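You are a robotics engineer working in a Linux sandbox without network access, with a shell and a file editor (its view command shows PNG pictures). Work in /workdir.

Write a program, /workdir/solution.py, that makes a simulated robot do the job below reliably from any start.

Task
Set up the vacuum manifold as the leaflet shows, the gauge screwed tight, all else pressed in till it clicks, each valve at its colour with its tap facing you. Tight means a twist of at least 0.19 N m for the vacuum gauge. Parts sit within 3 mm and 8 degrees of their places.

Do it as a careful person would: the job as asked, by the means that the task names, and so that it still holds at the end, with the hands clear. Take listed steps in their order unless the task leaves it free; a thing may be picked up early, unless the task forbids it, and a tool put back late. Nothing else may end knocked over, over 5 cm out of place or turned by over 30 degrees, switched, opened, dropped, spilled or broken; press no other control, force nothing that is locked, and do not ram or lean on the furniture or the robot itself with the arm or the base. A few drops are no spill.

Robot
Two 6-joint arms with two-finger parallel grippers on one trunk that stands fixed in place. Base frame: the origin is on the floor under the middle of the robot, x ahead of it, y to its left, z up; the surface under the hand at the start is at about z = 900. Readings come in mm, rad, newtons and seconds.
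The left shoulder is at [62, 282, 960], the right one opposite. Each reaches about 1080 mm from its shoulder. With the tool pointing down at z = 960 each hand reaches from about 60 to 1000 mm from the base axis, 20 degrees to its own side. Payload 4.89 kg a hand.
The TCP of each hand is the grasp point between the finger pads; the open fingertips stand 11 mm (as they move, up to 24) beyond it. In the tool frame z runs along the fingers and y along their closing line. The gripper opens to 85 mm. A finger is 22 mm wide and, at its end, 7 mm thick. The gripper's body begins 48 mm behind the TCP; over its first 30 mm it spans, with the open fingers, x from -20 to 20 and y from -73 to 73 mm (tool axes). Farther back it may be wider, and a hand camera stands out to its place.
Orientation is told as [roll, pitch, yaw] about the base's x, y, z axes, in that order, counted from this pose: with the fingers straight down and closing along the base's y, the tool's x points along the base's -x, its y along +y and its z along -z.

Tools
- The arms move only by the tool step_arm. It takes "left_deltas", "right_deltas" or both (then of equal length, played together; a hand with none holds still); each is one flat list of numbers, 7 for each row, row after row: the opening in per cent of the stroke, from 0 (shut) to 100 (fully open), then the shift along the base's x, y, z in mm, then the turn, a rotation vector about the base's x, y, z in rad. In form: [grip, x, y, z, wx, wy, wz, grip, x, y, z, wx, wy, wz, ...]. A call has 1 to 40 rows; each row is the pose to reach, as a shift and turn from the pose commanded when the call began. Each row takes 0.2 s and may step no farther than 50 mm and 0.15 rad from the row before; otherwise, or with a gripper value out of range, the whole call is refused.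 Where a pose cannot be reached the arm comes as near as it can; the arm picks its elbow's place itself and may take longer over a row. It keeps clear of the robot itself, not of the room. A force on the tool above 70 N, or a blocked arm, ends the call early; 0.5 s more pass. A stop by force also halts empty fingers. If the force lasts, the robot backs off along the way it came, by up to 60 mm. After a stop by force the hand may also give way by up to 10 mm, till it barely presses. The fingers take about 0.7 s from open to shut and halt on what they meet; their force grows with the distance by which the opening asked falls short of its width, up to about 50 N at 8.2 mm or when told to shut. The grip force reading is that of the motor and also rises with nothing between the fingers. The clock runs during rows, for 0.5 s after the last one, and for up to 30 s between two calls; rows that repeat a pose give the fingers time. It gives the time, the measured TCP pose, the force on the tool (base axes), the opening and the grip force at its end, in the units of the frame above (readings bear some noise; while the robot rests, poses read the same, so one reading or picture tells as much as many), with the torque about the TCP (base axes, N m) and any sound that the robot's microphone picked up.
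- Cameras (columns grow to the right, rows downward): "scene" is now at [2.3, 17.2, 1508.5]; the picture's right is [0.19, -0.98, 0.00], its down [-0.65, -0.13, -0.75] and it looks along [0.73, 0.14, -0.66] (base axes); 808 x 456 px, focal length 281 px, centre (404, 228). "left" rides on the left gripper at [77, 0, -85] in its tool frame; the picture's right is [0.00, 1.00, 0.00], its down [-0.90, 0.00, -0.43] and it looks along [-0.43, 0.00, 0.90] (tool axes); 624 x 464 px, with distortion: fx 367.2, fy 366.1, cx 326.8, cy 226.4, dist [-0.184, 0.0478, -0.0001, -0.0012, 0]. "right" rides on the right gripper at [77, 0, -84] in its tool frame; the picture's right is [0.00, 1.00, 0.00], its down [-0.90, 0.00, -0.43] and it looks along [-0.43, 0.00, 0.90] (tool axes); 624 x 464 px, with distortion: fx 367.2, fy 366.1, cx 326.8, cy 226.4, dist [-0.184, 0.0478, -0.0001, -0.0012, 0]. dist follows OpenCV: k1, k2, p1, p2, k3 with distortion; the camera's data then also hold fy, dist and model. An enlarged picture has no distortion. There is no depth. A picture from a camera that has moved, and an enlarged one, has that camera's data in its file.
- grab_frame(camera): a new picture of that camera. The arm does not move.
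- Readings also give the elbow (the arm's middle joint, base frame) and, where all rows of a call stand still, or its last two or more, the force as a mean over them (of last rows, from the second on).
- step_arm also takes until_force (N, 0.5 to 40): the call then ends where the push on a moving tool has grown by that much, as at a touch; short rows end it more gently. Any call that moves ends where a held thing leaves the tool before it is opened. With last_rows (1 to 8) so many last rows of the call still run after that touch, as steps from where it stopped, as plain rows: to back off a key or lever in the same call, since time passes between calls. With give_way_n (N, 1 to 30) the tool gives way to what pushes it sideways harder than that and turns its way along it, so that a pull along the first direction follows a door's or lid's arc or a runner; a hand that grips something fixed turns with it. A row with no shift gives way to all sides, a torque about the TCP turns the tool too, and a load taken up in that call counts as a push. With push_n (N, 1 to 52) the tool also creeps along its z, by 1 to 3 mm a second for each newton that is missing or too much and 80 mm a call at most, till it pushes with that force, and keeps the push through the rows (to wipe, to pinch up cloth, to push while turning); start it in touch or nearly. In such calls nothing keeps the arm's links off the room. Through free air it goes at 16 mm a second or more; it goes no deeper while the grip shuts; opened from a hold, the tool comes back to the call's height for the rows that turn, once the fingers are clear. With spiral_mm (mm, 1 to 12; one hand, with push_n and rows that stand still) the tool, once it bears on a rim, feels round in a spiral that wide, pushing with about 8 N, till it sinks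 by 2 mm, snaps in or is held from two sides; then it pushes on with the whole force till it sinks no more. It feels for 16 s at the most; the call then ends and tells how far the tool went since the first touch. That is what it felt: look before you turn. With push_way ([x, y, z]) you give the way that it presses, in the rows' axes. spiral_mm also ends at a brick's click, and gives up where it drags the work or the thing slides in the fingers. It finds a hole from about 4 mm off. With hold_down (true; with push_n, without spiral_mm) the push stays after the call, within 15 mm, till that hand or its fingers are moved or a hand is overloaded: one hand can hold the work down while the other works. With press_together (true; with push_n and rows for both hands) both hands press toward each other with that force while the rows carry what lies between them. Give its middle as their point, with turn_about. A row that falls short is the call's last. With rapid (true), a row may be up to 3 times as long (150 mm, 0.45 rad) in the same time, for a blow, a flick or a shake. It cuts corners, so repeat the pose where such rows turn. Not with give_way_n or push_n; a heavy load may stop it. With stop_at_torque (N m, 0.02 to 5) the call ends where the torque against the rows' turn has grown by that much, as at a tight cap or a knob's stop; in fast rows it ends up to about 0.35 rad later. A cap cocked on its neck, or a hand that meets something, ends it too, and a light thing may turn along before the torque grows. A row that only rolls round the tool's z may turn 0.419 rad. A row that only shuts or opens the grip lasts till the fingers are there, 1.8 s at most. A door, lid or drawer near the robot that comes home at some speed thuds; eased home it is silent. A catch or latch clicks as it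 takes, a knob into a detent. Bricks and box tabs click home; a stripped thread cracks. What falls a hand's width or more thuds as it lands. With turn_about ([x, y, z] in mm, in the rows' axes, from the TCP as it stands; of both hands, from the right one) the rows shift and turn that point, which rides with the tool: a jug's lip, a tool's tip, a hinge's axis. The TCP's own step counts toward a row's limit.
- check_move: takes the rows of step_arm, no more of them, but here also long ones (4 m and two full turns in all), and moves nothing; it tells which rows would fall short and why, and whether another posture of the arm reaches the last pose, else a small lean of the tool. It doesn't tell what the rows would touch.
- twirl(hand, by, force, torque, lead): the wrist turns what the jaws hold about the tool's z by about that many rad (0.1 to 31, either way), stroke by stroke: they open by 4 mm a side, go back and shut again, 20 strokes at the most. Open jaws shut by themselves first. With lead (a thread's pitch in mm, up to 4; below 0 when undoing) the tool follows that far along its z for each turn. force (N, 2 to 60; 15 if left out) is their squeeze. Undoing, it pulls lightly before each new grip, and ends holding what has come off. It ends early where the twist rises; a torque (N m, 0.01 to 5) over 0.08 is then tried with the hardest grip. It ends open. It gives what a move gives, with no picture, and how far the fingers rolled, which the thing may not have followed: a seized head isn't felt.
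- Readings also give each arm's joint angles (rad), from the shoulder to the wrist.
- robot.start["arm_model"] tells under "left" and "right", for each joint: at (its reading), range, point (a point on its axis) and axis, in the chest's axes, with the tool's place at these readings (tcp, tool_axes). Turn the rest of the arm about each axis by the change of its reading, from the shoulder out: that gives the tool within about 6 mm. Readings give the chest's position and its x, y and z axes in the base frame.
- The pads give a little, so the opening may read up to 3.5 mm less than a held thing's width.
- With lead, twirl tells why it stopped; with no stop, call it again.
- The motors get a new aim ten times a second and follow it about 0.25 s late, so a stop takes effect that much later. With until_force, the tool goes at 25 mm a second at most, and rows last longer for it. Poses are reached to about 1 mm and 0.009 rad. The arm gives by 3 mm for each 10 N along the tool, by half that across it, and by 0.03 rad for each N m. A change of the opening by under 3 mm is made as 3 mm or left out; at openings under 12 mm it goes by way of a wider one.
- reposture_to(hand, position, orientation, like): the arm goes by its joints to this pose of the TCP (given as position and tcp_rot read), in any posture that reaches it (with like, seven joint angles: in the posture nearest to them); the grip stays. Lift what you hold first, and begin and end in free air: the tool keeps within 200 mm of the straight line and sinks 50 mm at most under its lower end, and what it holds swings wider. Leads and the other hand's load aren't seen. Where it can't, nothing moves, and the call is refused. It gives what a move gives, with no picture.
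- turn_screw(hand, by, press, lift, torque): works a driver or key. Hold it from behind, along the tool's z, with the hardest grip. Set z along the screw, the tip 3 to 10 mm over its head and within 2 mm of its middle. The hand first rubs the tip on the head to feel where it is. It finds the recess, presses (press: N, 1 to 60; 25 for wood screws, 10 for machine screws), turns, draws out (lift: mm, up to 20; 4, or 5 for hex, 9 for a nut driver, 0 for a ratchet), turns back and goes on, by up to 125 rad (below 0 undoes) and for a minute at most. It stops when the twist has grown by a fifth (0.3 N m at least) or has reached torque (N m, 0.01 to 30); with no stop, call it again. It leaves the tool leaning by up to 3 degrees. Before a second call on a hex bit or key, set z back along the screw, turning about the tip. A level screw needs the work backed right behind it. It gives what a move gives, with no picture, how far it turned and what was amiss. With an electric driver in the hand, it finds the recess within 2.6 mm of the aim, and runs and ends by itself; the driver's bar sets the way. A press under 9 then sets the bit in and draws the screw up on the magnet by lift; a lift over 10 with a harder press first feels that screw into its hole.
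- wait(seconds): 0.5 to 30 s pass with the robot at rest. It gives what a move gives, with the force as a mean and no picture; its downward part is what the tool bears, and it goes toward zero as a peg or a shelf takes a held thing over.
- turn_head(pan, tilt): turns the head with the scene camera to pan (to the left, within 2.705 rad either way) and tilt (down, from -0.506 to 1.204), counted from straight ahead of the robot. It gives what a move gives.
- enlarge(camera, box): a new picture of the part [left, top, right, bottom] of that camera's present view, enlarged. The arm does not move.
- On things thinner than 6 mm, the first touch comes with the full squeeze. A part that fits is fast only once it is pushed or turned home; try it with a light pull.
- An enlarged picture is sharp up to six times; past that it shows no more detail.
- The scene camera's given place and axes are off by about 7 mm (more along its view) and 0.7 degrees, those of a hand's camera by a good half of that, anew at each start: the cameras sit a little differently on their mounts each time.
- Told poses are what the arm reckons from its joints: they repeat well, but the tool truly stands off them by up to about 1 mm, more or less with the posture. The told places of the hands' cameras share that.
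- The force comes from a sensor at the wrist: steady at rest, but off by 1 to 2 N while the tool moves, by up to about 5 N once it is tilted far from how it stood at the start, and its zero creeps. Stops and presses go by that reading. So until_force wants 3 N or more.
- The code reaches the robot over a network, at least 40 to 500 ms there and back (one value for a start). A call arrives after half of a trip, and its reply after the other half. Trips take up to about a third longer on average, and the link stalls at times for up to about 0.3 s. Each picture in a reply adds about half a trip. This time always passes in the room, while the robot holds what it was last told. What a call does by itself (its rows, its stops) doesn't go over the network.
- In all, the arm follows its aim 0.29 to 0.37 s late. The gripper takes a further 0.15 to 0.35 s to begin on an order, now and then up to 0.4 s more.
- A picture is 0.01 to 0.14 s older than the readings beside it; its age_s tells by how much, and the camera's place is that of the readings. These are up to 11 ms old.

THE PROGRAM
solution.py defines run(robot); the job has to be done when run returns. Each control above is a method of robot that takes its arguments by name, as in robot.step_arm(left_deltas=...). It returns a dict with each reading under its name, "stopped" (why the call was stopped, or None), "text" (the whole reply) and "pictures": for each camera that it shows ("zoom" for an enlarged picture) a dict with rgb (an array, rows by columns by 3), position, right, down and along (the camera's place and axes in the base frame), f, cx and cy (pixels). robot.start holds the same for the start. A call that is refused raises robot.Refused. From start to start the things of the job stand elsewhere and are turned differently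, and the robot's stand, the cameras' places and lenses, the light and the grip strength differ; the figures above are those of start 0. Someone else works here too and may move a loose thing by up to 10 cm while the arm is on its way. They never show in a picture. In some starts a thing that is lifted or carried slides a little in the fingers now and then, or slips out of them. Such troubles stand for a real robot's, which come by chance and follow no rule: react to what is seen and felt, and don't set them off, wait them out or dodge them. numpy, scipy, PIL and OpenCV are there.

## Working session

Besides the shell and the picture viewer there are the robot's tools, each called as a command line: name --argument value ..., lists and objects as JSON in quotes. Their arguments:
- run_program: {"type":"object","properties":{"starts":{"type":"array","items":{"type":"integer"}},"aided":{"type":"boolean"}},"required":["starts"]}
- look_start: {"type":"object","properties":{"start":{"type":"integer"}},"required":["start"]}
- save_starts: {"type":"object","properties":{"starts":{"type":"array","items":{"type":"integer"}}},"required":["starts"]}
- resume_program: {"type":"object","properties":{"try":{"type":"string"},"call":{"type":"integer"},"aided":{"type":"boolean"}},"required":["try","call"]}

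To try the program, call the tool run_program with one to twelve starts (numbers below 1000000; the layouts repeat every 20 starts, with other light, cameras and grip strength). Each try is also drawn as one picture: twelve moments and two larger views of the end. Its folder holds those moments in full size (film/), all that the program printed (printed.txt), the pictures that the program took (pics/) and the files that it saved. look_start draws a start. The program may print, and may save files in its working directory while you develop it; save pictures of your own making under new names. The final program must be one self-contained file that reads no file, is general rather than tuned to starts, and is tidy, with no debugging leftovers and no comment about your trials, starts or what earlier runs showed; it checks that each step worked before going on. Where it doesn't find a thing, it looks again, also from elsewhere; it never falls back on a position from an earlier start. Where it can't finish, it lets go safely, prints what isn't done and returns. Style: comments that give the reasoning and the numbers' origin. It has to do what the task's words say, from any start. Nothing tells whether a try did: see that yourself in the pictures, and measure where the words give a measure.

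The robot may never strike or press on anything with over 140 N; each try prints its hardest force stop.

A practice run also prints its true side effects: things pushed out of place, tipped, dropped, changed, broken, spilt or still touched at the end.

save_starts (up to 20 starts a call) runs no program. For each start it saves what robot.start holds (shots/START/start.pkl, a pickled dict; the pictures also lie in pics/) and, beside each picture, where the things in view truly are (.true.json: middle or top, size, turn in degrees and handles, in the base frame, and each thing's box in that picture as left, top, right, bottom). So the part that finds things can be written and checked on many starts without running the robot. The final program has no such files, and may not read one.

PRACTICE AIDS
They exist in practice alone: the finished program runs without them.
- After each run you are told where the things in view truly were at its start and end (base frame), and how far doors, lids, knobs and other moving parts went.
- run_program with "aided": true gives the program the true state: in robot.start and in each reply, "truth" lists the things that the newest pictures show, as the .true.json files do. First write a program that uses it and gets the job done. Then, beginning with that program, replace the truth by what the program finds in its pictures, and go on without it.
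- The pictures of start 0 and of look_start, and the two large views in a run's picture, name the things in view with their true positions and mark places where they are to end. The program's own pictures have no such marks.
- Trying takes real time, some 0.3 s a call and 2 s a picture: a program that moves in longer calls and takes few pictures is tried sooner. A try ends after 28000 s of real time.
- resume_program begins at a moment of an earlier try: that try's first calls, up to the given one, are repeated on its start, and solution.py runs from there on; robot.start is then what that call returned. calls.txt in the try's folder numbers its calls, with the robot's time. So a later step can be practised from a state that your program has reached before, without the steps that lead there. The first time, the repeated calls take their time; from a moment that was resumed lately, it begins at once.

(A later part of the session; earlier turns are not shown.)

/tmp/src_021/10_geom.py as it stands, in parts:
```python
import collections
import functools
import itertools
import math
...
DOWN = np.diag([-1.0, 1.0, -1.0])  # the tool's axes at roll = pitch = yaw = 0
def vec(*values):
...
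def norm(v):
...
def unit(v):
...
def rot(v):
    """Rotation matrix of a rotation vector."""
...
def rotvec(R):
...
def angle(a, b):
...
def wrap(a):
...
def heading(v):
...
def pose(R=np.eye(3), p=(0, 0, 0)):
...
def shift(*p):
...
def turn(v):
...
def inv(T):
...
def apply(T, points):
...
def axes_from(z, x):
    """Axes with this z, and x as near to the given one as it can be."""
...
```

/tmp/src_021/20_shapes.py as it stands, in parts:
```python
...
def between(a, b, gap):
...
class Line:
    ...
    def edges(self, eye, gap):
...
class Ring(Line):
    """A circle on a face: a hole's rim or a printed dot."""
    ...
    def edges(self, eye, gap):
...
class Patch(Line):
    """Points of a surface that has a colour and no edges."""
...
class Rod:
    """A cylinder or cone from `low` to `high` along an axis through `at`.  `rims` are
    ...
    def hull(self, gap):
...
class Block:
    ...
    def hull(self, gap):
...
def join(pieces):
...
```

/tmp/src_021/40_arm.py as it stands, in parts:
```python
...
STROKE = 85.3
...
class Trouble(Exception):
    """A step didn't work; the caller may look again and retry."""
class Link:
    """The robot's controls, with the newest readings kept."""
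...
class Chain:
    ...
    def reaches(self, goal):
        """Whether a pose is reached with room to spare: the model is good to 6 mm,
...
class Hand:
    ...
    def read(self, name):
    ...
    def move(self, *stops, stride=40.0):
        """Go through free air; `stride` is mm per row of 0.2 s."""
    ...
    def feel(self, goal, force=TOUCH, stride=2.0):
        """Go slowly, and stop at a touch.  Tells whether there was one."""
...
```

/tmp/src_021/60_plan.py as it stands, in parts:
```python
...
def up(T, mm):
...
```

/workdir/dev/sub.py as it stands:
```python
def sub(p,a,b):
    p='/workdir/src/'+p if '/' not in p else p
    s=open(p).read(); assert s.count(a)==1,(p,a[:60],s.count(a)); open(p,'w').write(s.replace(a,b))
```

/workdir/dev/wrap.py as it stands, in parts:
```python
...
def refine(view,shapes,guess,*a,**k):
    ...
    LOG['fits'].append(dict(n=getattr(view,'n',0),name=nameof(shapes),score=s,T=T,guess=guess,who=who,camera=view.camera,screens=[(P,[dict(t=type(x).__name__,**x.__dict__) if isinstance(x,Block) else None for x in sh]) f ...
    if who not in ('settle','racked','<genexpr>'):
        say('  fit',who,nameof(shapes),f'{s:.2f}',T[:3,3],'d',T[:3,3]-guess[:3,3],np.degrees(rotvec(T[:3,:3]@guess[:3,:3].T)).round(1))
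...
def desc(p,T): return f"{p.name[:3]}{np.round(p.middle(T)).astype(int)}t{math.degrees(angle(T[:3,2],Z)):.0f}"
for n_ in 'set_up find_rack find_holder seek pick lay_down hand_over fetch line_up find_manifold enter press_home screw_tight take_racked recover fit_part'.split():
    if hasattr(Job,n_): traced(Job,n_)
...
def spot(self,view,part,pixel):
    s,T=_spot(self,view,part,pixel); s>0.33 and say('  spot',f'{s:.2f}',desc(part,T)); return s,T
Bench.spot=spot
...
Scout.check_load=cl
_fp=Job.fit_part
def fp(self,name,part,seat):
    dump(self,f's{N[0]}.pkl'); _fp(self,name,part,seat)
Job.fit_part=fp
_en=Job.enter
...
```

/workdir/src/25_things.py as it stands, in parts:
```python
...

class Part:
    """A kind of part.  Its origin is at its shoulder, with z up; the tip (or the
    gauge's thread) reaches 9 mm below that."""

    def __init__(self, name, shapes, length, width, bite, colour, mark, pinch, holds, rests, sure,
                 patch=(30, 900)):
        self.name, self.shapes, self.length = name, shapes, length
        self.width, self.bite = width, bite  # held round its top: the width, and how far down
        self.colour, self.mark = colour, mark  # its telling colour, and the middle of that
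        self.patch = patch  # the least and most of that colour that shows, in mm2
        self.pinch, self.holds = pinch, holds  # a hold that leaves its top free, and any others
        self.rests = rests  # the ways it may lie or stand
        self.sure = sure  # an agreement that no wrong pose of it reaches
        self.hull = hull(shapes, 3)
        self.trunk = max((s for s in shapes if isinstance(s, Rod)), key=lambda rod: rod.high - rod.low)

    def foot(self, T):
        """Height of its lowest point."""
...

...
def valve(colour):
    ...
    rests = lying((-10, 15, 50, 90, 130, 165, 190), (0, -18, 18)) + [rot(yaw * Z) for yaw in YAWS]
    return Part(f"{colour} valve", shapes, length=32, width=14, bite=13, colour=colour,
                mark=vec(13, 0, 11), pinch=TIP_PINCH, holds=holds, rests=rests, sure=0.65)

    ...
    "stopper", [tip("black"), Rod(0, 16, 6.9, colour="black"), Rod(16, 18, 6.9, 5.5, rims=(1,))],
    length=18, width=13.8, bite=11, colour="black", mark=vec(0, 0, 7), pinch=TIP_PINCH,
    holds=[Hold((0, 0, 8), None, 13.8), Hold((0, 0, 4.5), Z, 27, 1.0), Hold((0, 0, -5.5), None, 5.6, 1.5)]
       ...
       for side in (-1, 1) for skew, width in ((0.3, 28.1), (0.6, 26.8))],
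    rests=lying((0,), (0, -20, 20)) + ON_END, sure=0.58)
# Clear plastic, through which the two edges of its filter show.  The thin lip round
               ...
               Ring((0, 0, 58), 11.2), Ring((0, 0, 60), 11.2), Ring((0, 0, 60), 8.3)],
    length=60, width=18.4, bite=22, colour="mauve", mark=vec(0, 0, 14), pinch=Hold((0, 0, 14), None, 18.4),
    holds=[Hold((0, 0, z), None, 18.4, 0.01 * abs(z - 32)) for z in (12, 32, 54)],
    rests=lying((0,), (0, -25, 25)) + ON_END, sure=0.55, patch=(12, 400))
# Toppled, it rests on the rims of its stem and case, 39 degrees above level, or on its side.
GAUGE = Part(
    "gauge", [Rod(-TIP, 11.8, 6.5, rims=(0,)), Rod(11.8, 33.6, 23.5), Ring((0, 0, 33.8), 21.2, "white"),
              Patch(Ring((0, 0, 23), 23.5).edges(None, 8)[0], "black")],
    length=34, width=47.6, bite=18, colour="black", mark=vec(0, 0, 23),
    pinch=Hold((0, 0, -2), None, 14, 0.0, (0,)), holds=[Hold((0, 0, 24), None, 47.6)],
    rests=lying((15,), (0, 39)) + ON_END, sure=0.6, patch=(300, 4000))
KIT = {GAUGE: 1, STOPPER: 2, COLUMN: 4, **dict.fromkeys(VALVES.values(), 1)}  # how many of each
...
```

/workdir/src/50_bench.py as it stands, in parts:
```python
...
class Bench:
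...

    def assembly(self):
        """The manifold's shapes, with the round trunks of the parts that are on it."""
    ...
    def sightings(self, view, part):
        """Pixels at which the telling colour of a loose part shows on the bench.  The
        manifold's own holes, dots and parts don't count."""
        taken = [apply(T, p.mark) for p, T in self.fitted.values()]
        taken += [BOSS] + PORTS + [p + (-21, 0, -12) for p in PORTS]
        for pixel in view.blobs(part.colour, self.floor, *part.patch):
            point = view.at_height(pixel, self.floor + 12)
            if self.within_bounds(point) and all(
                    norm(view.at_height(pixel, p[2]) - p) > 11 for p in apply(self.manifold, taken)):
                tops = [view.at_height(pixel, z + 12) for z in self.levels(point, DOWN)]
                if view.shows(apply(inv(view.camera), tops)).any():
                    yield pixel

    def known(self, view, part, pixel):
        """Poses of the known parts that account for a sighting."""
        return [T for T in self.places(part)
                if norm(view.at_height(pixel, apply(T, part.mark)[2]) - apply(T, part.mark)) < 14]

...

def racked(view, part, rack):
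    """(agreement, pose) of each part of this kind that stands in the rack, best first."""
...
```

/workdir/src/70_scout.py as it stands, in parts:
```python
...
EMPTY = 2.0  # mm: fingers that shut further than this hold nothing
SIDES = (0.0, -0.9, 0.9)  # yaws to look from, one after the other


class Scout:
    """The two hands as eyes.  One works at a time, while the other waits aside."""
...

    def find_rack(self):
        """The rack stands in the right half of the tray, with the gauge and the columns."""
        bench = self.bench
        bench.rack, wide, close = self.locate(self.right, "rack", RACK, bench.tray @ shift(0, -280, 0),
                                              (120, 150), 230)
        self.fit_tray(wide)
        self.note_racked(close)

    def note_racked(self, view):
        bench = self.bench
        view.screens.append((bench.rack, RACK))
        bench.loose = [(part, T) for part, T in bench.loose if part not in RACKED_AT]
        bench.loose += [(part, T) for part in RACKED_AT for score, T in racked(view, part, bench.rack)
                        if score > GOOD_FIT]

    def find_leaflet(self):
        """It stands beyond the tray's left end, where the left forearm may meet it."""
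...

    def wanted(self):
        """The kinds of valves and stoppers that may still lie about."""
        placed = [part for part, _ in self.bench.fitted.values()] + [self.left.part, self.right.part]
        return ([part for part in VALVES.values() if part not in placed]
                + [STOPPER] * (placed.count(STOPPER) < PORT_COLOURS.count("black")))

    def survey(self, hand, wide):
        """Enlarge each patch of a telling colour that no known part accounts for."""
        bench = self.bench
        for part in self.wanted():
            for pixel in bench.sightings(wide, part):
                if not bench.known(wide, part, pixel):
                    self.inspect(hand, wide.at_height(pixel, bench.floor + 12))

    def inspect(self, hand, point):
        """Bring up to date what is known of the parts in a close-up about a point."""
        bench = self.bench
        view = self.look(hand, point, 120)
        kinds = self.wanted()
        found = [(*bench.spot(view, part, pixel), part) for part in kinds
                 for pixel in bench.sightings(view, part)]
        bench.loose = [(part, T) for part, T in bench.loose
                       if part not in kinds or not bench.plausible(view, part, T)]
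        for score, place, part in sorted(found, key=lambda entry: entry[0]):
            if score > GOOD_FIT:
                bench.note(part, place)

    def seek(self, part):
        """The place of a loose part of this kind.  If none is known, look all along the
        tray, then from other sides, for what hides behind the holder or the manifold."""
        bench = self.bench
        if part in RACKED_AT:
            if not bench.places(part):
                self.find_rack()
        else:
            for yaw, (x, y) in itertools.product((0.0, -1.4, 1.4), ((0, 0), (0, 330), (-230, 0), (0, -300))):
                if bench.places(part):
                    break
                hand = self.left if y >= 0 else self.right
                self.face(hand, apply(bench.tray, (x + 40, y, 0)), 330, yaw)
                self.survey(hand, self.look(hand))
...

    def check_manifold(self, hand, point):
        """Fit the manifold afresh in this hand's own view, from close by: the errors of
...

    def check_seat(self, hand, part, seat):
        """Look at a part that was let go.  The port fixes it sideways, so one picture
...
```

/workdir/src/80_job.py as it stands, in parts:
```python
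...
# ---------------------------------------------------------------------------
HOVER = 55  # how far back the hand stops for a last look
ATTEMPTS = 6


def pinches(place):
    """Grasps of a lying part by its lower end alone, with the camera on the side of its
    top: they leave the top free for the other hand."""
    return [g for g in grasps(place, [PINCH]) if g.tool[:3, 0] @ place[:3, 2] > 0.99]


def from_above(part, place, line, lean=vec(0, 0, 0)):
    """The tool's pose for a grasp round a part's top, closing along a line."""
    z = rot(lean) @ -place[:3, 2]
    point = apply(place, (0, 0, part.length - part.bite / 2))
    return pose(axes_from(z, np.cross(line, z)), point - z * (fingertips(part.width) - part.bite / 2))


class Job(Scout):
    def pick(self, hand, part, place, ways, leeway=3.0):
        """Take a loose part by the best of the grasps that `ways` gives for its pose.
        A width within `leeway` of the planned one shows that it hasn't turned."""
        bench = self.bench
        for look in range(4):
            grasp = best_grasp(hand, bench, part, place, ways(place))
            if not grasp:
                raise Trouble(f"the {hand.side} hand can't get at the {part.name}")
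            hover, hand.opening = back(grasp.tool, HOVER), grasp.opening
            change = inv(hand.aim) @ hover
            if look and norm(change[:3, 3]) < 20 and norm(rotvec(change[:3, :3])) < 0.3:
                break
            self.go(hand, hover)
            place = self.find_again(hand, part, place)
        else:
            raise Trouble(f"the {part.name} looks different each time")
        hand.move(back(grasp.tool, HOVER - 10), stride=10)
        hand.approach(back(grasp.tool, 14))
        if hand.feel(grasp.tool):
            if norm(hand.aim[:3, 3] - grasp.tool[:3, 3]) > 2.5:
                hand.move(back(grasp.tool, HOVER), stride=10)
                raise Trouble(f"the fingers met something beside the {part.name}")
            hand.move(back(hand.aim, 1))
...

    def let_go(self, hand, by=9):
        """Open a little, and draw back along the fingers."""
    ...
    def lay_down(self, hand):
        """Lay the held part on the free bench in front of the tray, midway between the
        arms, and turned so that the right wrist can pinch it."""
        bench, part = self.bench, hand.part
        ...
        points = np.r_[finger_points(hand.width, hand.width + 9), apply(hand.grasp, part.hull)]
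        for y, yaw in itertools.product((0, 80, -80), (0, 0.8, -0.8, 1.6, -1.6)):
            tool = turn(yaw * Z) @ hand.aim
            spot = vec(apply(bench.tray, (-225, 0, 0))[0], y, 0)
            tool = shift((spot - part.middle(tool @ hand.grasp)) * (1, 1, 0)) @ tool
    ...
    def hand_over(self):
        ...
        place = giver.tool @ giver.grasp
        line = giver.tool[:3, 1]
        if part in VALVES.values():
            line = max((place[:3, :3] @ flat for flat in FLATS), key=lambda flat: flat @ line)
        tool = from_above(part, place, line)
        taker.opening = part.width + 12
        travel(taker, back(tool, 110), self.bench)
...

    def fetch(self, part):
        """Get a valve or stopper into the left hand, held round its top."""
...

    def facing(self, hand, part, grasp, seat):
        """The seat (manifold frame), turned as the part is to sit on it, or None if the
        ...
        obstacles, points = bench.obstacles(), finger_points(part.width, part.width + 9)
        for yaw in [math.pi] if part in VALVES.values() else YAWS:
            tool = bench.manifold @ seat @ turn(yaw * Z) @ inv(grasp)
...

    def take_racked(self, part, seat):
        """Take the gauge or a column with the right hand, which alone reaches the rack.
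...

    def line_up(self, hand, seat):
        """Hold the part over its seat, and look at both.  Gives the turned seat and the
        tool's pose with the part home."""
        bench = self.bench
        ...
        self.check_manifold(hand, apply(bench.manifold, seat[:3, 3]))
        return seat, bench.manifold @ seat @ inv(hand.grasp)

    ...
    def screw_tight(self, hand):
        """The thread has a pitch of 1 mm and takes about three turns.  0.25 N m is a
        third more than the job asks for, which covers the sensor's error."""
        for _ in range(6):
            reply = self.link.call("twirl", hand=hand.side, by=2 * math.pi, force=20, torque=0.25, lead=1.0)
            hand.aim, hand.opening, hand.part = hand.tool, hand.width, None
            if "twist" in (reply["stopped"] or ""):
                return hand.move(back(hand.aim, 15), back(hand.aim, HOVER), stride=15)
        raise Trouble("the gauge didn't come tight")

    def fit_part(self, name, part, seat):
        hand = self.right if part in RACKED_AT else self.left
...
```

```bash
cd /workdir && cat > /tmp/e.py <<'EOF'
exec(open('/workdir/dev/sub.py').read())
T='25_things.py'; B='50_bench.py'; V='30_view.py'; S='70_scout.py'; J='80_job.py'
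def cut(p,a,b,new):
    p='/workdir/src/'+p; s=open(p).read(); i=s.index(a); j=s.index(b,i) if b else len(s); open(p,'w').write(s[:i]+new+s[j:])
cut(T,'class Part:','    def foot(','''class Part:
    """A kind of part.  Its origin is at its shoulder, with z up; the tip (or the
    gauge's thread) reaches 9 mm below that."""

    def __init__(self, name, shapes, length, width, bite, signs, mark, pinch, holds, rests, least, sure):
        self.name, self.shapes, self.length = name, shapes, length
        self.width, self.bite = width, bite  # held round its top: the width, and how far down
        self.signs = signs  # for each telling colour, the least and most that shows, in mm2
        self.mark = mark  # about the middle of what has those colours
        self.pinch, self.holds = pinch, holds  # a hold that leaves its top free, and any others
        self.rests = rests  # the ways it may lie or stand
        # The agreement that counts as a find, and one that no wrong pose of it reaches.
        self.least, self.sure = least, sure
        self.hull = hull(shapes, 3)
        self.trunk = max((s for s in shapes if isinstance(s, Rod)), key=lambda rod: rod.high - rod.low)

''')
sub(T,'''length=32, width=14, bite=13, colour=colour,
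                mark=vec(13, 0, 11), pinch=TIP_PINCH, holds=holds, rests=rests, sure=0.65)''','''length=32, width=14, bite=13, signs={colour: (30, 900)},
                mark=vec(13, 0, 11), pinch=TIP_PINCH, holds=holds, rests=rests, least=0.42, sure=0.65)''')
sub(T,'''bite=11, colour="black",''','''bite=11, signs={"black": (30, 900)},''')
sub(T,'''ON_END, sure=0.58)''','''ON_END, least=0.42, sure=0.58)''')
sub(T,'''bite=22, colour="mauve", mark=vec(0, 0, 14), pinch=Hold((0, 0, 14), None, 18.4),
    holds=''','''bite=22, signs={"mauve": (12, 400)}, mark=vec(0, 0, 14),
    pinch=Hold((0, 0, 14), None, 18.4),
    holds=''')
sub(T,'''sure=0.55, patch=(12, 400))''','''least=0.35, sure=0.5)''')
sub(T,'''bite=18, colour="black",''','''bite=18, signs={"white": (450, 1700), "black": (350, 4000)},''')
sub(T,'''sure=0.6, patch=(300, 4000))''','''least=0.42, sure=0.6)''')
sub(T,'''              Patch(Ring((0, 0, 23), 23.5).edges(None, 8)[0], "black")],''','''              Patch(np.concatenate([Ring((0, 0, z), r).edges(None, 8)[0] for z, r in ((11.8, 18), (23, 22.3))]),
                    "black")],''')
sub(T,'Rod(11.8, 33.6, 23.5),','Rod(11.8, 33.6, 23.5, clear=1.5),')
sub(B,'''        """Pixels at which the telling colour of a loose part shows on the bench.  The
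        manifold's own holes, dots and parts don't count."""
        taken = [apply(T, p.mark) for p, T in self.fitted.values()]
        taken += [BOSS] + PORTS + [p + (-21, 0, -12) for p in PORTS]
        for pixel in view.blobs(part.colour, self.floor, *part.patch):
            point = view.at_height(pixel, self.floor + 12)
            if self.within_bounds(point) and all(
                    norm(view.at_height(pixel, p[2]) - p) > 11 for p in apply(self.manifold, taken)):
                tops = [view.at_height(pixel, z + 12) for z in self.levels(point, DOWN)]
                if view.shows(apply(inv(view.camera), tops)).any():
                    yield pixel
''','''        """Pixels at which a telling colour of a loose part shows on the bench.  The
        manifold's holes and dots don't count, nor do the parts on it or in the rack."""
        taken = list(apply(self.manifold, [BOSS] + PORTS + [p + (-21, 0, -12) for p in PORTS]))
        for other, T in self.racked() + [(p, self.manifold @ T) for p, T in self.fitted.values()]:
            taken += list(apply(T, between(0 * Z, other.length * Z, 10)))
        for colour, sizes in part.signs.items():
            for pixel in view.blobs(colour, self.floor, *sizes):
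                point = view.at_height(pixel, self.floor + 12)
                tops = [view.at_height(pixel, z + 12) for z in self.levels(point, DOWN)]
                if (self.within_bounds(point) and view.shows(apply(inv(view.camera), tops)).any()
                        and all(norm(view.at_height(pixel, p[2]) - p) > 11 for p in taken)):
                    yield pixel
''')
sub(B,'''        return [T for T in self.places(part)
                if norm(view.at_height(pixel, apply(T, part.mark)[2]) - apply(T, part.mark)) < 14]''','''        marks = [(apply(T, part.mark), T) for T in self.places(part)]
        return [T for mark, T in marks if norm(view.at_height(pixel, mark[2]) - mark) < 11 + part.width / 5]''')
sub(B,'''    def assembly(self):''','''    def racked(self):
        return [(part, T) for part, T in self.loose if self.in_rack(part, T)]

    def on_manifold(self, place):
        return place[2, 2] > 0.9 and place[2, 3] > self.manifold[2, 3] - 4

    def assembly(self):''')
sub(B,'def racked(view, part, rack):','def find_racked(view, part, rack):')

sub(S,'''SIDES = (0.0, -0.9, 0.9)  # yaws to look from, one after the other
''','''SIDES = (0.0, -0.9, 0.9)  # yaws to look from, one after the other
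# Four pictures cover the tray and the bench in front of it; these are their middles.
OUTLOOKS = ((40, 0, 0), (40, 330, 0), (-190, 0, 0), (40, -300, 0))
''')
cut(S,'    def find_rack(self):','    def find_leaflet(','''    def find_rack(self):
        """The rack stands in the right half of the tray, with the gauge and the columns."""
        bench = self.bench
        rack, wide, close = self.locate(self.right, "rack", RACK, bench.tray @ shift(0, -280, 0),
                                        (120, 150), 230)
        self.fit_tray(wide)
        bench.loose = [(part, T) for part, T in bench.loose if not bench.in_rack(part, T)]
        bench.rack = rack
        close.screens.append((rack, RACK))
        bench.loose += [(part, T) for part in RACKED_AT for score, T in find_racked(close, part, rack)
                        if score > GOOD_FIT]

''')
cut(S,'    def wanted(self):','    def check_manifold(','''    def wanted(self):
        """The kinds of parts that may lie about: not all of them are fitted, racked or held."""
        placed = [part for part, _ in [*self.bench.fitted.values(), *self.bench.racked()]]
        placed += [self.left.part, self.right.part]
        return [part for part, count in KIT.items() if placed.count(part) < count]

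    def survey(self, hand, wide):
        """Enlarge each patch of a telling colour that no known part accounts for."""
        bench, enlarged = self.bench, []
        for part in self.wanted():
            for pixel in bench.sightings(wide, part):
                point = wide.at_height(pixel, bench.floor + 12)
                if not bench.known(wide, part, pixel) and all(norm(point - p) > 15 for p in enlarged):
                    self.inspect(hand, point, part)
                    enlarged.append(point)

    def inspect(self, hand, point, sought):
        """Bring up to date what is known of the parts in a close-up about a point."""
        bench = self.bench
        view = self.look(hand, point, 150 if sought in RACKED_AT else 120)
        kinds = self.wanted()
        found = [(*bench.spot(view, part, pixel), part) for part in kinds
                 for pixel in bench.sightings(view, part)]
        bench.loose = [(part, T) for part, T in bench.loose
                       if part not in kinds or not bench.plausible(view, part, T)]
        for score, place, part in sorted(found, key=lambda entry: entry[0]):
            if score > part.least:
                bench.note(part, place)

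    def scan(self, outlook, yaw=0.0):
        hand = self.left if outlook[1] >= 0 else self.right
        with contextlib.suppress(Trouble):  # there are other places to look from
            self.face(hand, apply(self.bench.tray, outlook), 330, yaw)
            self.survey(hand, self.look(hand))

    def seek(self, part):
        """The places of the loose parts of this kind.  If none is known, look all over the
        bench, then from other sides, for what hides behind the holder or the manifold."""
        bench = self.bench
        if part in RACKED_AT and not bench.places(part):
            self.find_rack()
        for yaw, outlook in itertools.product((0.0, -1.4, 1.4), OUTLOOKS):
            if not bench.places(part):
                self.scan(outlook, yaw)
        if not bench.places(part):
            raise Trouble(f"no {part.name} was found")
        return bench.places(part)

    def find_again(self, hand, part, place):
        """Look at a loose part from close by; it may have been moved."""
        bench = self.bench
        if bench.in_rack(part, place) or bench.on_manifold(place):
            view = self.look(hand, apply(place, (0, 0, part.length)), 110)
            score, found = refine(view, part.shapes, place, vec(3, 3, 0.7, 0.004, 0.004, 0.05), 3)
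            bench.forget(part, place)
            if score > part.least:
                bench.note(part, found)
        else:
            self.inspect(hand, part.middle(place), part)
        for found in bench.places(part):
            if norm(part.middle(found) - part.middle(place)) < 25:
                return found
        raise Trouble(f"the {part.name} isn't where it was")

''')
cut(S,'    def check_seat(',None,'''    def watch_seat(self, hand, part, seat, sides):
        """For each of these sides (None is where the hand is), the pose of a part that stands
        on a seat, or None.  The hole fixes it sideways, so one picture tells height and turn."""
        bench = self.bench
        for side in sides:
            try:
                if side is not None:
                    self.face(hand, part.middle(bench.manifold @ seat), 190, side)
                self.check_manifold(hand, apply(bench.manifold, seat[:3, 3]))
            except Trouble:
                continue
            home = bench.manifold @ seat
            view = hand.look(part.middle(home), part.length + 60)
            poses = [home @ turn(yaw * Z) for yaw in (YAWS if part in VALVES.values() else [0])]
            guesses = [T for _, T in search(view, part.shapes, poses, np.outer(np.arange(TIP + 1), Z), 1)]
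            score, found = best_of(refine(view, part.shapes, T, vec(0.3, 0.3, 2, 0.01, 0.01, 0.1), 2.5, gap=0.7)
                                   for T in [home] + guesses[:1])
            yield found if score > part.least else None

    def sits_wrong(self, hand, part, seat):
        """Whether pictures show a fitted part standing proud or turned; one good view clears
        it.  A part that is home reads up to 3 mm high, a valve that isn't about 7 mm."""
        wrong = False
        for found in self.watch_seat(hand, part, seat, (None, *SIDES)):
            if found is not None:
                error = inv(self.bench.manifold @ seat) @ found
                wrong = error[2, 3] > 3.5 or part in VALVES.values() and abs(heading(error[:3, 0])) > 0.11
                if not wrong:
                    break
        return wrong
''')
sub('10_geom.py','import collections\n','import collections\nimport contextlib\n')

cut(J,'HOVER = 55','    def let_go(','''HOVER = 55  # how far back the hand stops for a last look
ATTEMPTS = 6
TOP_LEANS = np.radians((0, -10, 10, -20, 20, -30, 30, -38, 38, -45, 45))


def pinches(part, place):
    """Grasps of a lying part by its lower end alone, with the camera on the side of its
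    top: they leave the top free for the other hand."""
    return [g for g in grasps(place, [part.pinch]) if g.tool[:3, 0] @ place[:3, 2] > 0.99]


def from_above(part, line, lean=0.0):
    """The tool's pose, in a part's frame, for a grasp round its top that closes along a line."""
    z = rot(lean * line) @ -Z
    point = (part.length - part.bite / 2) * Z
    return pose(axes_from(z, np.cross(line, z)), point - z * (fingertips(part.width) - part.bite / 2))


class Job(Scout):
    def take(self, hand, part, place, ways, leeway=3.0):
        """Grasp a loose part by the best of the grasps that `ways` gives for its pose.
        A width within `leeway` of the planned one shows that it hasn't turned."""
        bench = self.bench
        for look in range(4):
            grasp = best_grasp(hand, bench, part, place, ways(place))
            if not grasp:
                raise Trouble(f"the {hand.side} hand can't get at the {part.name}")
            hover, hand.opening = back(grasp.tool, HOVER), grasp.opening
            change = inv(hand.aim) @ hover
            if look and norm(change[:3, 3]) < 20 and norm(rotvec(change[:3, :3])) < 0.3:
                break
            self.go(hand, hover)
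            place = self.find_again(hand, part, place)
        else:
            raise Trouble(f"the {part.name} looks different each time")
        hand.move(back(grasp.tool, HOVER - 10), stride=10)
        hand.approach(back(grasp.tool, 14))
        if hand.feel(grasp.tool):
            if norm(hand.aim[:3, 3] - grasp.tool[:3, 3]) > 2.5:
                hand.move(back(grasp.tool, HOVER), stride=10)
                raise Trouble(f"the fingers met something beside the {part.name}")
            hand.move(back(hand.aim, 1))
        hand.grip(0)
        if hand.width < EMPTY or abs(hand.width - grasp.width) > leeway:
            self.let_go(hand, grasp.opening - hand.width)
            raise Trouble(f"the fingers didn't shut on the {part.name} as they should")
        bench.forget(part, place)
        hand.part, hand.grasp = part, inv(hand.tool) @ place

    def take_top(self, part, place, seat):
        """Grasp a standing part round its top; gives the hand, or None if neither can.
        At the far ports a wrist has to lean back toward its shoulder, so the part is taken
        with the least lean that will do at its seat.  The gauge, to be twirled, allows none."""
        hands = (self.right, self.left) if part in RACKED_AT else (self.left, self.right)
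        for hand, lean in itertools.product(hands, [0.0] if part is GAUGE else TOP_LEANS):
            tools = [from_above(part, line, lean) for line in FLATS]
            if part in VALVES.values():
                tools = [tool for tool in tools if self.facing(hand, part, inv(tool), seat) is not None]
            elif self.facing(hand, part, inv(tools[0]), seat) is None:
                continue

            def ways(T):
                return [Grasp(0, T @ tool, part.width) for tool in tools]

            if best_grasp(hand, self.bench, part, place, ways(place)):
                self.take(hand, part, place, ways)
                return hand
        return None

    def lift(self, hand):
        hand.move(up(hand.aim, 20), up(hand.aim, 60), stride=10)
        self.check_width(hand)
        return hand

''')
sub(J,'''        arms, and turned so that the right wrist can pinch it."""''','''        arms, and turned so that the right wrist can pinch it.  One that is upside down
        is set down askew, so that it falls on its side."""''')
sub(J,'''        for y, yaw in itertools.product((0, 80, -80), (0, 0.8, -0.8, 1.6, -1.6)):
            tool = turn(yaw * Z) @ hand.aim
''','''        tilts = (0.7, -0.7) if (hand.aim @ hand.grasp)[2, 2] < -0.7 else (0.0,)
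        for y, yaw, tilt in itertools.product((0, 80, -80), (0, 0.8, -0.8, 1.6, -1.6, 2.4, -2.4), tilts):
            tool = turn(yaw * Z) @ hand.aim @ turn(tilt * Y)
''')
sub(J,'''        line = giver.tool[:3, 1]
        if part in VALVES.values():
            line = max((place[:3, :3] @ flat for flat in FLATS), key=lambda flat: flat @ line)
        tool = from_above(part, place, line)
''','''        line = unit(place[:3, :3].T @ giver.tool[:3, 1] * (1, 1, 0))
        if part in VALVES.values():
            line = max(FLATS, key=lambda flat: flat @ line)
        tool = place @ from_above(part, line)
''')
cut(J,'    def fetch(self','    def facing(','''    def fetch(self, part, seat):
        """Get a part into a hand, held round its top, and give that hand.  A lying part is
        pinched and handed over; if it is hemmed in, it is first moved to the free bench."""
        bench = self.bench
        places = self.seek(part)
        for moves in range(3):
            for place in places:
                hand = place[2, 2] > 0.5 and self.take_top(part, place, seat)
                if hand:
                    return self.lift(hand)
            for place in places:
                pinch = best_grasp(self.right, bench, part, place, pinches(part, place))
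                if pinch and (pinch.cost < 1 or moves):
                    self.take(self.right, part, place, lambda T: pinches(part, T))
                    self.lift(self.right)
                    self.hand_over()
                    return self.left
            for hand, place in itertools.product((self.left, self.right), places):
                if best_grasp(hand, bench, part, place, grasps(place, part.holds)):
                    self.take(hand, part, place, lambda T: grasps(T, part.holds), leeway=np.inf)
                    places = [self.lay_down(self.lift(hand))]
                    break
            else:
                break
        raise Trouble(f"neither hand can get at the {part.name}")

''')
sub(J,'''for yaw in [math.pi] if part in VALVES.values() else YAWS:''','''for yaw in [0.0] if part in VALVES.values() else YAWS:''')
cut(J,'    def take_racked(','    def line_up(','')
sub(J,'''        """Hold the part over its seat, and look at both.  Gives the turned seat and the
        tool's pose with the part home."""''','''        """Hold the part over its seat, and look at both.  Gives the tool's pose with the
        part home."""''')
sub(J,'return seat, bench.manifold @ seat @ inv(hand.grasp)','return bench.manifold @ seat @ inv(hand.grasp)')
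sub(J,'''        third more than the job asks for, which covers the sensor's error."""
''','''        third more than the job asks for, which covers the sensor's error."""
        # If the gauge has slid in the fingers, they first move back onto its axis.
        middle = apply(hand.tool @ hand.grasp, (0, 0, GAUGE.length - GAUGE.bite / 2))
        centred = shift(middle - (GAUGE.length - GAUGE.bite / 2) * Z) @ from_above(
            GAUGE, unit(hand.tool[:3, 1] * (1, 1, 0)))
        if norm((centred - hand.tool)[:2, 3]) > 1.5 or angle(hand.tool[:3, 2], -Z) > 0.035:
            hand.grip(hand.width + 9)
            hand.move(centred, stride=3)
''')
cut(J,'    def fit_part(',None,'''    def fit_part(self, part, seat):
        """Bring a part to its seat and fasten it there.  Gives the hand that did it."""
        hand = next((hand for hand in (self.left, self.right) if hand.part is part), None)
        hand = hand or self.fetch(part, seat)
        home = self.line_up(hand, seat)
        if part is GAUGE:
            # Its thread meets the boss's 4 mm above home; the rim is at 9 mm.
            self.enter(hand, home, lambda hand, goal: hand.aim[2, 3] - goal[2, 3] < 6.5)
            self.screw_tight(hand)
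        else:
            self.enter(hand, home, self.press_home)
            self.let_go(hand)
        return hand

    def finish(self, part, seat, place):
        """Fasten a part that stands on its seat already.  It isn't lifted, as it may hold
        fast and take the manifold along; for the same reason it needn't click again."""
        self.bench.note(part, place)
        hand = self.take_top(part, place, seat)
        if not hand:
            raise Trouble(f"neither hand can get at the {part.name} on its seat")
        if part is GAUGE:
            self.screw_tight(hand)
            return hand
        place = hand.aim @ hand.grasp
        error = inv(place) @ self.bench.manifold @ seat
        if part in VALVES.values():
            hand.move(place @ turn(heading(error[:3, 0]) * Z) @ inv(hand.grasp))
        self.link.clicked = False
        self.press_home(hand, hand.aim)
        self.let_go(hand)
        return hand

    def get_ready(self, attempt):
        for hand in (self.left, self.right):
            hand.aim = hand.tool
        self.find_tray()
        self.set_up(self.right)
        self.find_rack()
        self.set_up(self.left)
        self.find_leaflet()
        self.find_holder()

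    def feel_hands(self):
        """After a mishap: where the hands are, and whether they still hold anything."""
        for hand in (self.left, self.right):
            hand.aim = hand.tool
            if hand.part:
                hand.grip(0)
                if hand.width < EMPTY:
                    hand.part = None

    def recover(self, part, seat, keep):
        """Look at everything afresh, as things may have been moved or dropped, and lay down
        what the hands hold; with `keep`, a part that is held round its top stays in the hand.
        Gives the part's pose if it stands on its seat."""
        self.feel_hands()
        self.find_manifold(self.right if self.left.part else self.left)
        standing = None
        if not (self.left.part or self.right.part):
            hand = self.right if part in RACKED_AT else self.left
            standing = next(self.watch_seat(hand, part, seat, SIDES), None)
        if standing is None:
            self.find_rack()
            self.find_holder()
            for outlook in OUTLOOKS:
                self.scan(outlook)
            for hand in (self.left, self.right):
                if hand.part and not (keep and hand.grasp[2, 2] < -0.6):
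                    self.lay_down(hand)
        return standing

    def do_step(self, name, part, seat, attempt):
        standing = self.recover(part, seat, keep=attempt % 2) if attempt else None
        hand = self.fit_part(part, seat) if standing is None else self.finish(part, seat, standing)
        self.bench.fitted[name] = part, seat
        if self.sits_wrong(hand, part, seat):
            if standing is None:
                del self.bench.fitted[name]
                raise Trouble("it doesn't sit as it should")
            print(f"Not done: {name} still sits wrong, and more force would only do harm.")

    def clear_hands(self):
        """Lay down whatever is still held, and take both hands away."""
        self.feel_hands()
        for hand in (self.left, self.right):
            if hand.part:
                with contextlib.suppress(Trouble):
                    self.lay_down(hand)
        for hand in (self.left, self.right):
            with contextlib.suppress(Trouble):
                self.park(hand)


def steps():
    """(name, part, seat) in the leaflet's order.  The columns go on from the far port,
    so that the leaning hand is always over valves that are still bare."""
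    ports = list(enumerate(zip(PORT_COLOURS, PORTS), 1))
    yield "the gauge", GAUGE, shift(BOSS)
    yield from ((f"the stopper in port {n}", STOPPER, shift(p)) for n, (c, p) in ports if c == "black")
    yield from ((f"the valve in port {n}", VALVES[c], shift(p) @ turn(math.pi * Z))
                for n, (c, p) in ports if c != "black")
    yield from ((f"the column on valve {n}", COLUMN, up(shift(p), VALVES[c].length))
                for n, (c, p) in ports if c != "black")


def persist(name, action, *arguments):
    """Repeat an action, which is told the attempt's number, till it goes through."""
    for attempt in range(ATTEMPTS):
        try:
            return action(*arguments, attempt)
        except Trouble as trouble:
            print(f"With {name}: {trouble}.")
    raise Trouble(f"{name} went wrong {ATTEMPTS} times")


def run(robot):
    job = Job(robot)
    try:
        persist("the first look round", job.get_ready)
        for name, part, seat in steps():
            persist(name, job.do_step, name, part, seat)
    except Trouble as trouble:
        missing = [name for name, _, _ in steps() if name not in job.bench.fitted]
        print(f"Stopped, as {trouble}.  Not done: {', '.join(missing)}.")
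    job.clear_hands()
''')
EOF
python3 /tmp/e.py && python3 - <<'EOF'
exec(open('/workdir/dev/sub.py').read())
W='/workdir/dev/wrap.py'
sub(W,"seek pick lay_down","seek take take_top finish sits_wrong lay_down")
sub(W,"not in ('settle','racked','<genexpr>')","not in ('settle','find_racked') and not (who=='<genexpr>' and nameof(shapes) in ('tray','rack','holder','leaflet','manifold',None))")
sub(W,'''_fp=Job.fit_part
def fp(self,name,part,seat):
    dump(self,f's{N[0]}.pkl'); _fp(self,name,part,seat)
Job.fit_part=fp''','''_fp=Job.do_step
def fp(self,name,part,seat,attempt):
    dump(self,f's{N[0]}.pkl'); say('STEP',name,attempt,[desc(*e) for e in self.bench.loose]); _fp(self,name,part,seat,attempt)
Job.do_step=fp''')
sub(W,"s>0.33 and","s>0.3 and")
EOF
python3 dev/t_drop.py | grep gauge | cut -c1-300; cat dev/t_spot.py
```

```text
53 gauge 0.0s 2.7s [([577.0, 90.0], 0.05, 'gau[542  61 931]t100h1'), ([502.0, -95.0], 0.0, False)]
56 gauge 0.0s 2.6s [([593.0, -149.0], 0.35, 'gau[ 559 -142  925]t2h99'), ([521.0, 130.0], 0.17, 'gau[493 118 923]t53h3'), ([654.0, -111.0], 0.07, 'gau[ 584 -103  929]t95h-106')]
59 gauge 0.0s 3.2s [([561.0, -156.0], 0.32, 'gau[ 556 -142  926]t2h159'), ([771.0, -19.0], 0.37, 'gau[772 -36 924]t55h-0'), ([652.0, -112.0], 0.14, 'gau[ 626 -128  963]t96h90')]
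62 gauge 0.0s 0.0s []
54 gauge 0.0s 1.5s [([502.0, 19.0], 0.14, 'gau[480   0 919]t46h-118')]
57 gauge 0.0s 0.0s []
63 gauge 0.0s 3.4s [([561.0, -128.0], 0.33, 'gau[ 567 -131  924]t42h-141'), ([573.0, 6.0], 0.0, False), ([506.0, -37.0], 0.15, 'gau[507 -31 923]t88h180')]
60 gauge 0.0s 0.0s []
import sys; A=sys.argv[1:]; sys.argv=['x']
exec(open('/workdir/dev/ov.py').read())
for r in A:
    d,D=load(r); dumps=sorted((int(f.split('/s')[-1][:-4]),f) for f in glob.glob(d+'/s[0-9]*.pkl'))
    ns=sorted({f['n'] for f in D['fits'] if f['who']=='settle' and f['name']=='stopper' and f['score']>.36})
    for n in ns:
        b=bench_of(([f for k,f in dumps if k<=n] or [dumps[0][1]])[-1]); b.loose=[]; v=view_of(d,D,n); v.screens+=b.screens()
        for px in b.sightings(v,STOPPER):
            R=[b.settle(v,STOPPER,T) for T in itertools.islice(b.guesses(v,STOPPER,px),6)]
            s,T=best_of(R)
            if s>.25: w,W=best_of((a,U) for a,U in R if angle(U[:3,2],T[:3,2])>.6); print(r[-2:],n,f'{s:.2f}',desc(STOPPER,T),'|',f'{w:.2f}',W is not None and desc(STOPPER,W))
```

```bash
cd /workdir && sed -i 's/"white": (450, 1700), "black": (350, 4000)/"white": (450, 2600), "black": (300, 4000)/' src/25_things.py && python3 dev/t_drop.py | grep gauge | cut -c1-300; python3 - <<'EOF'
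import sys; sys.argv=['x']
exec(open('/workdir/dev/ov.py').read())
for run in('019_start51','019_start53','019_start40','021_start11','021_start0'):
    d,D=load(run); out=[]
    for f in D['fits']:
        if f['name']=='gauge' and f['score']>.4:
            v=view_of(d,D,f['n']); v.camera=f['camera']; P=inv(v.camera)@f['T']
            out.append(f"{f['who'][:8]}{f['n']}:{f['score']:.2f}>{agreement(v,GAUGE.shapes,P):.2f} "+','.join(f"{c[0]}{colour_map(v.colours(v.pixels(p))/v.white,c).mean():.1f}" for c,p in painted(v,GAUGE.shapes,P)))
            if f['who']=='find_again':
                p=dict(painted(v,GAUGE.shapes,P))['black']; c=v.colours(v.pixels(p))/v.white; L=np.log(c+.02); out.append(str(np.c_[L[:,0]-L[:,1],L[:,2]-L[:,1],c.max(1)].mean(0)))
    print(run,' | '.join(out))
EOF
```

```text
53 gauge 0.0s 4.6s [([526.0, 100.0], 0.19, 'gau[543  70 929]t93h-171'), ([574.0, -140.0], 0.3, 'gau[ 558 -140  926]t1h177'), ([577.0, 90.0], 0.05, 'gau[542  61 931]t100h1'), ([502.0, -95.0], 0.0, False)]
56 gauge 0.0s 2.6s [([593.0, -149.0], 0.35, 'gau[ 559 -142  925]t2h99'), ([521.0, 130.0], 0.17, 'gau[493 118 923]t53h3'), ([654.0, -111.0], 0.07, 'gau[ 584 -103  929]t95h-106')]
59 gauge 0.0s 3.3s [([561.0, -156.0], 0.32, 'gau[ 556 -142  926]t2h159'), ([771.0, -19.0], 0.37, 'gau[772 -36 924]t55h-0'), ([652.0, -112.0], 0.14, 'gau[ 626 -128  963]t96h90')]
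62 gauge 0.0s 3.2s [([562.0, -131.0], 0.4, 'gau[ 559 -141  926]t2h164'), ([572.0, 1.0], 0.0, 'gau[588 -39 936]t130h174'), ([560.0, -137.0], 0.4, 'gau[ 559 -141  926]t2h165')]
54 gauge 0.0s 1.5s [([502.0, 19.0], 0.14, 'gau[480   0 919]t46h-118')]
57 gauge 0.0s 0.0s []
63 gauge 0.0s 3.5s [([561.0, -128.0], 0.33, 'gau[ 567 -131  924]t42h-141'), ([573.0, 6.0], 0.0, False), ([506.0, -37.0], 0.15, 'gau[507 -31 923]t88h180')]
60 gauge 0.0s 0.0s []
019_start51 racked14:0.73>0.67 w1.0,b0.8 | find_aga40:0.77>0.74 w1.0,b0.9 | [-0.04  0.07  0.22] | check_lo47:0.68>0.59 w1.0,b0.7 | check_se56:0.75>0.71 w1.0,b0.9
019_start53 racked14:0.68>0.62 w1.0,b0.8 | find_aga43:0.78>0.71 w1.0,b0.8 | [-0.08  0.07  0.24] | check_lo50:0.67>0.56 w1.0,b0.7 | check_se59:0.72>0.65 w1.0,b0.8
019_start40 racked14:0.69>0.66 w1.0,b0.9 | find_aga44:0.77>0.73 w1.0,b0.9 | [-0.06  0.07  0.24] | check_lo51:0.69>0.59 w1.0,b0.7 | check_se60:0.73>0.67 w1.0,b0.8
021_start11 racked14:0.69>0.58 w1.0,b0.6 | find_aga16:0.79>0.73 w1.0,b0.8 | [-0.09  0.07  0.26]
021_start0 racked14:0.75>0.71 w1.0,b0.9 | find_aga16:0.78>0.75 w1.0,b0.9 | [-0.06  0.05  0.24]
```

```bash
cd /workdir && cat > /tmp/e.py <<'EOF'
exec(open('/workdir/dev/sub.py').read())
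sub('30_view.py','''    "white": ''','''    "dark": ((-0.24, 0.2), (-0.2, 0.2), (-9, 0.42)),  # glossy black, which mirrors the tray
    "white": ''')
sub('25_things.py','''                    "black")],''','''                    "dark")],''')
sub('25_things.py','"black": (300, 4000)','"dark": (300, 4000)')
EOF
python3 /tmp/e.py; python3 dev/t_drop.py | grep gauge | cut -c1-300 | head -4
cat > dev/x6.py <<'EOF'
# fault injection: my own fingers open in mid-carry, to exercise the recovery
ARM=[None]; _c2=Link.call
def c2(self,name,**k):
    if ARM[0] and name=='step_arm':
        part,frac=ARM[0]
        for h in (JOB[0].left,JOB[0].right):
            r=k.get(h.side+'_deltas')
            if r and h.part is part and norm(vec(*r[-6:-4]))>90:
                n=len(r)//7
                for i in range(max(int(n*frac)-2,0),n): r[7*i]=min(100,100*(h.width+14)/STROKE)
                ARM[0]=None; say('INJECT',part.name,n)
    return _c2(self,name,**k)
Link.call=c2
def main(robot):
    j=Job(robot); b=j.bench; rng=np.random.default_rng(int(robot.start['pictures']['left']['rgb'].sum())%1000)
    persist('look',j.get_ready); S={n:(n,p,s) for n,p,s in steps()}
    ARM[0]=GAUGE,rng.uniform(.15,.6); persist('gauge',j.do_step,*S['the gauge'])
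    k=next(n for n,c in enumerate(PORT_COLOURS,1) if c!='black' and any(T[2,2]>.9 for T in b.places(VALVES[c])))
    persist('valve',j.do_step,*S[f'the valve in port {k}'])
    ARM[0]=COLUMN,rng.uniform(.15,.8); pl=Bench.places; sk=Scout.seek
    def seek(self,part):
        if not ARM[0]: Bench.places=lambda s,p:[T for T in pl(s,p) if not s.in_rack(p,T)]
        try: return sk(self,part)
        finally: Bench.places=pl
    Job.seek=seek
    persist('column',j.do_step,*S[f'the column on valve {k}']); j.clear_hands()
EOF
python3 dev/build.py dev/wrap.py dev/x6.py
```

```text
53 gauge 0.0s 4.6s [([526.0, 100.0], 0.2, 'gau[543  70 929]t93h-171'), ([574.0, -140.0], 0.36, 'gau[ 558 -140  926]t1h164'), ([576.0, 82.0], 0.04, 'gau[539  42 934]t111h11'), ([503.0, -47.0], 0.0, False)]
56 gauge 0.0s 1.5s [([593.0, -149.0], 0.45, 'gau[ 559 -142  925]t2h99'), ([521.0, 130.0], 0.22, 'gau[493 118 923]t53h3')]
59 gauge 0.0s 8.4s [([561.0, -156.0], 0.39, 'gau[ 556 -142  926]t2h-48'), ([771.0, -19.0], 0.37, 'gau[772 -36 924]t55h-0'), ([648.0, -116.0], 0.15, 'gau[ 626 -128  963]t96h90'), ([579.0, -141.0], 0.49, 'gau[ 581 -135  928]t91h-0'), ([624.0, -150.0], 0.37, 'gau[ 624 -121  960]t89h180'), ([700.0, -204
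62 gauge 0.0s 9.3s [([562.0, -131.0], 0.49, 'gau[ 559 -141  926]t2h170'), ([604.0, -189.0], 0.17, 'gau[ 611 -180  956]t50h-86'), ([557.0, -131.0], 0.48, 'gau[ 559 -141  926]t2h170'), ([585.0, -8.0], 0.0, 'gau[602 -39 924]t54h90'), ([631.0, -134.0], 0.16, 'gau[ 621 -146  963]t96h178'), ([507.0, -18.0
```

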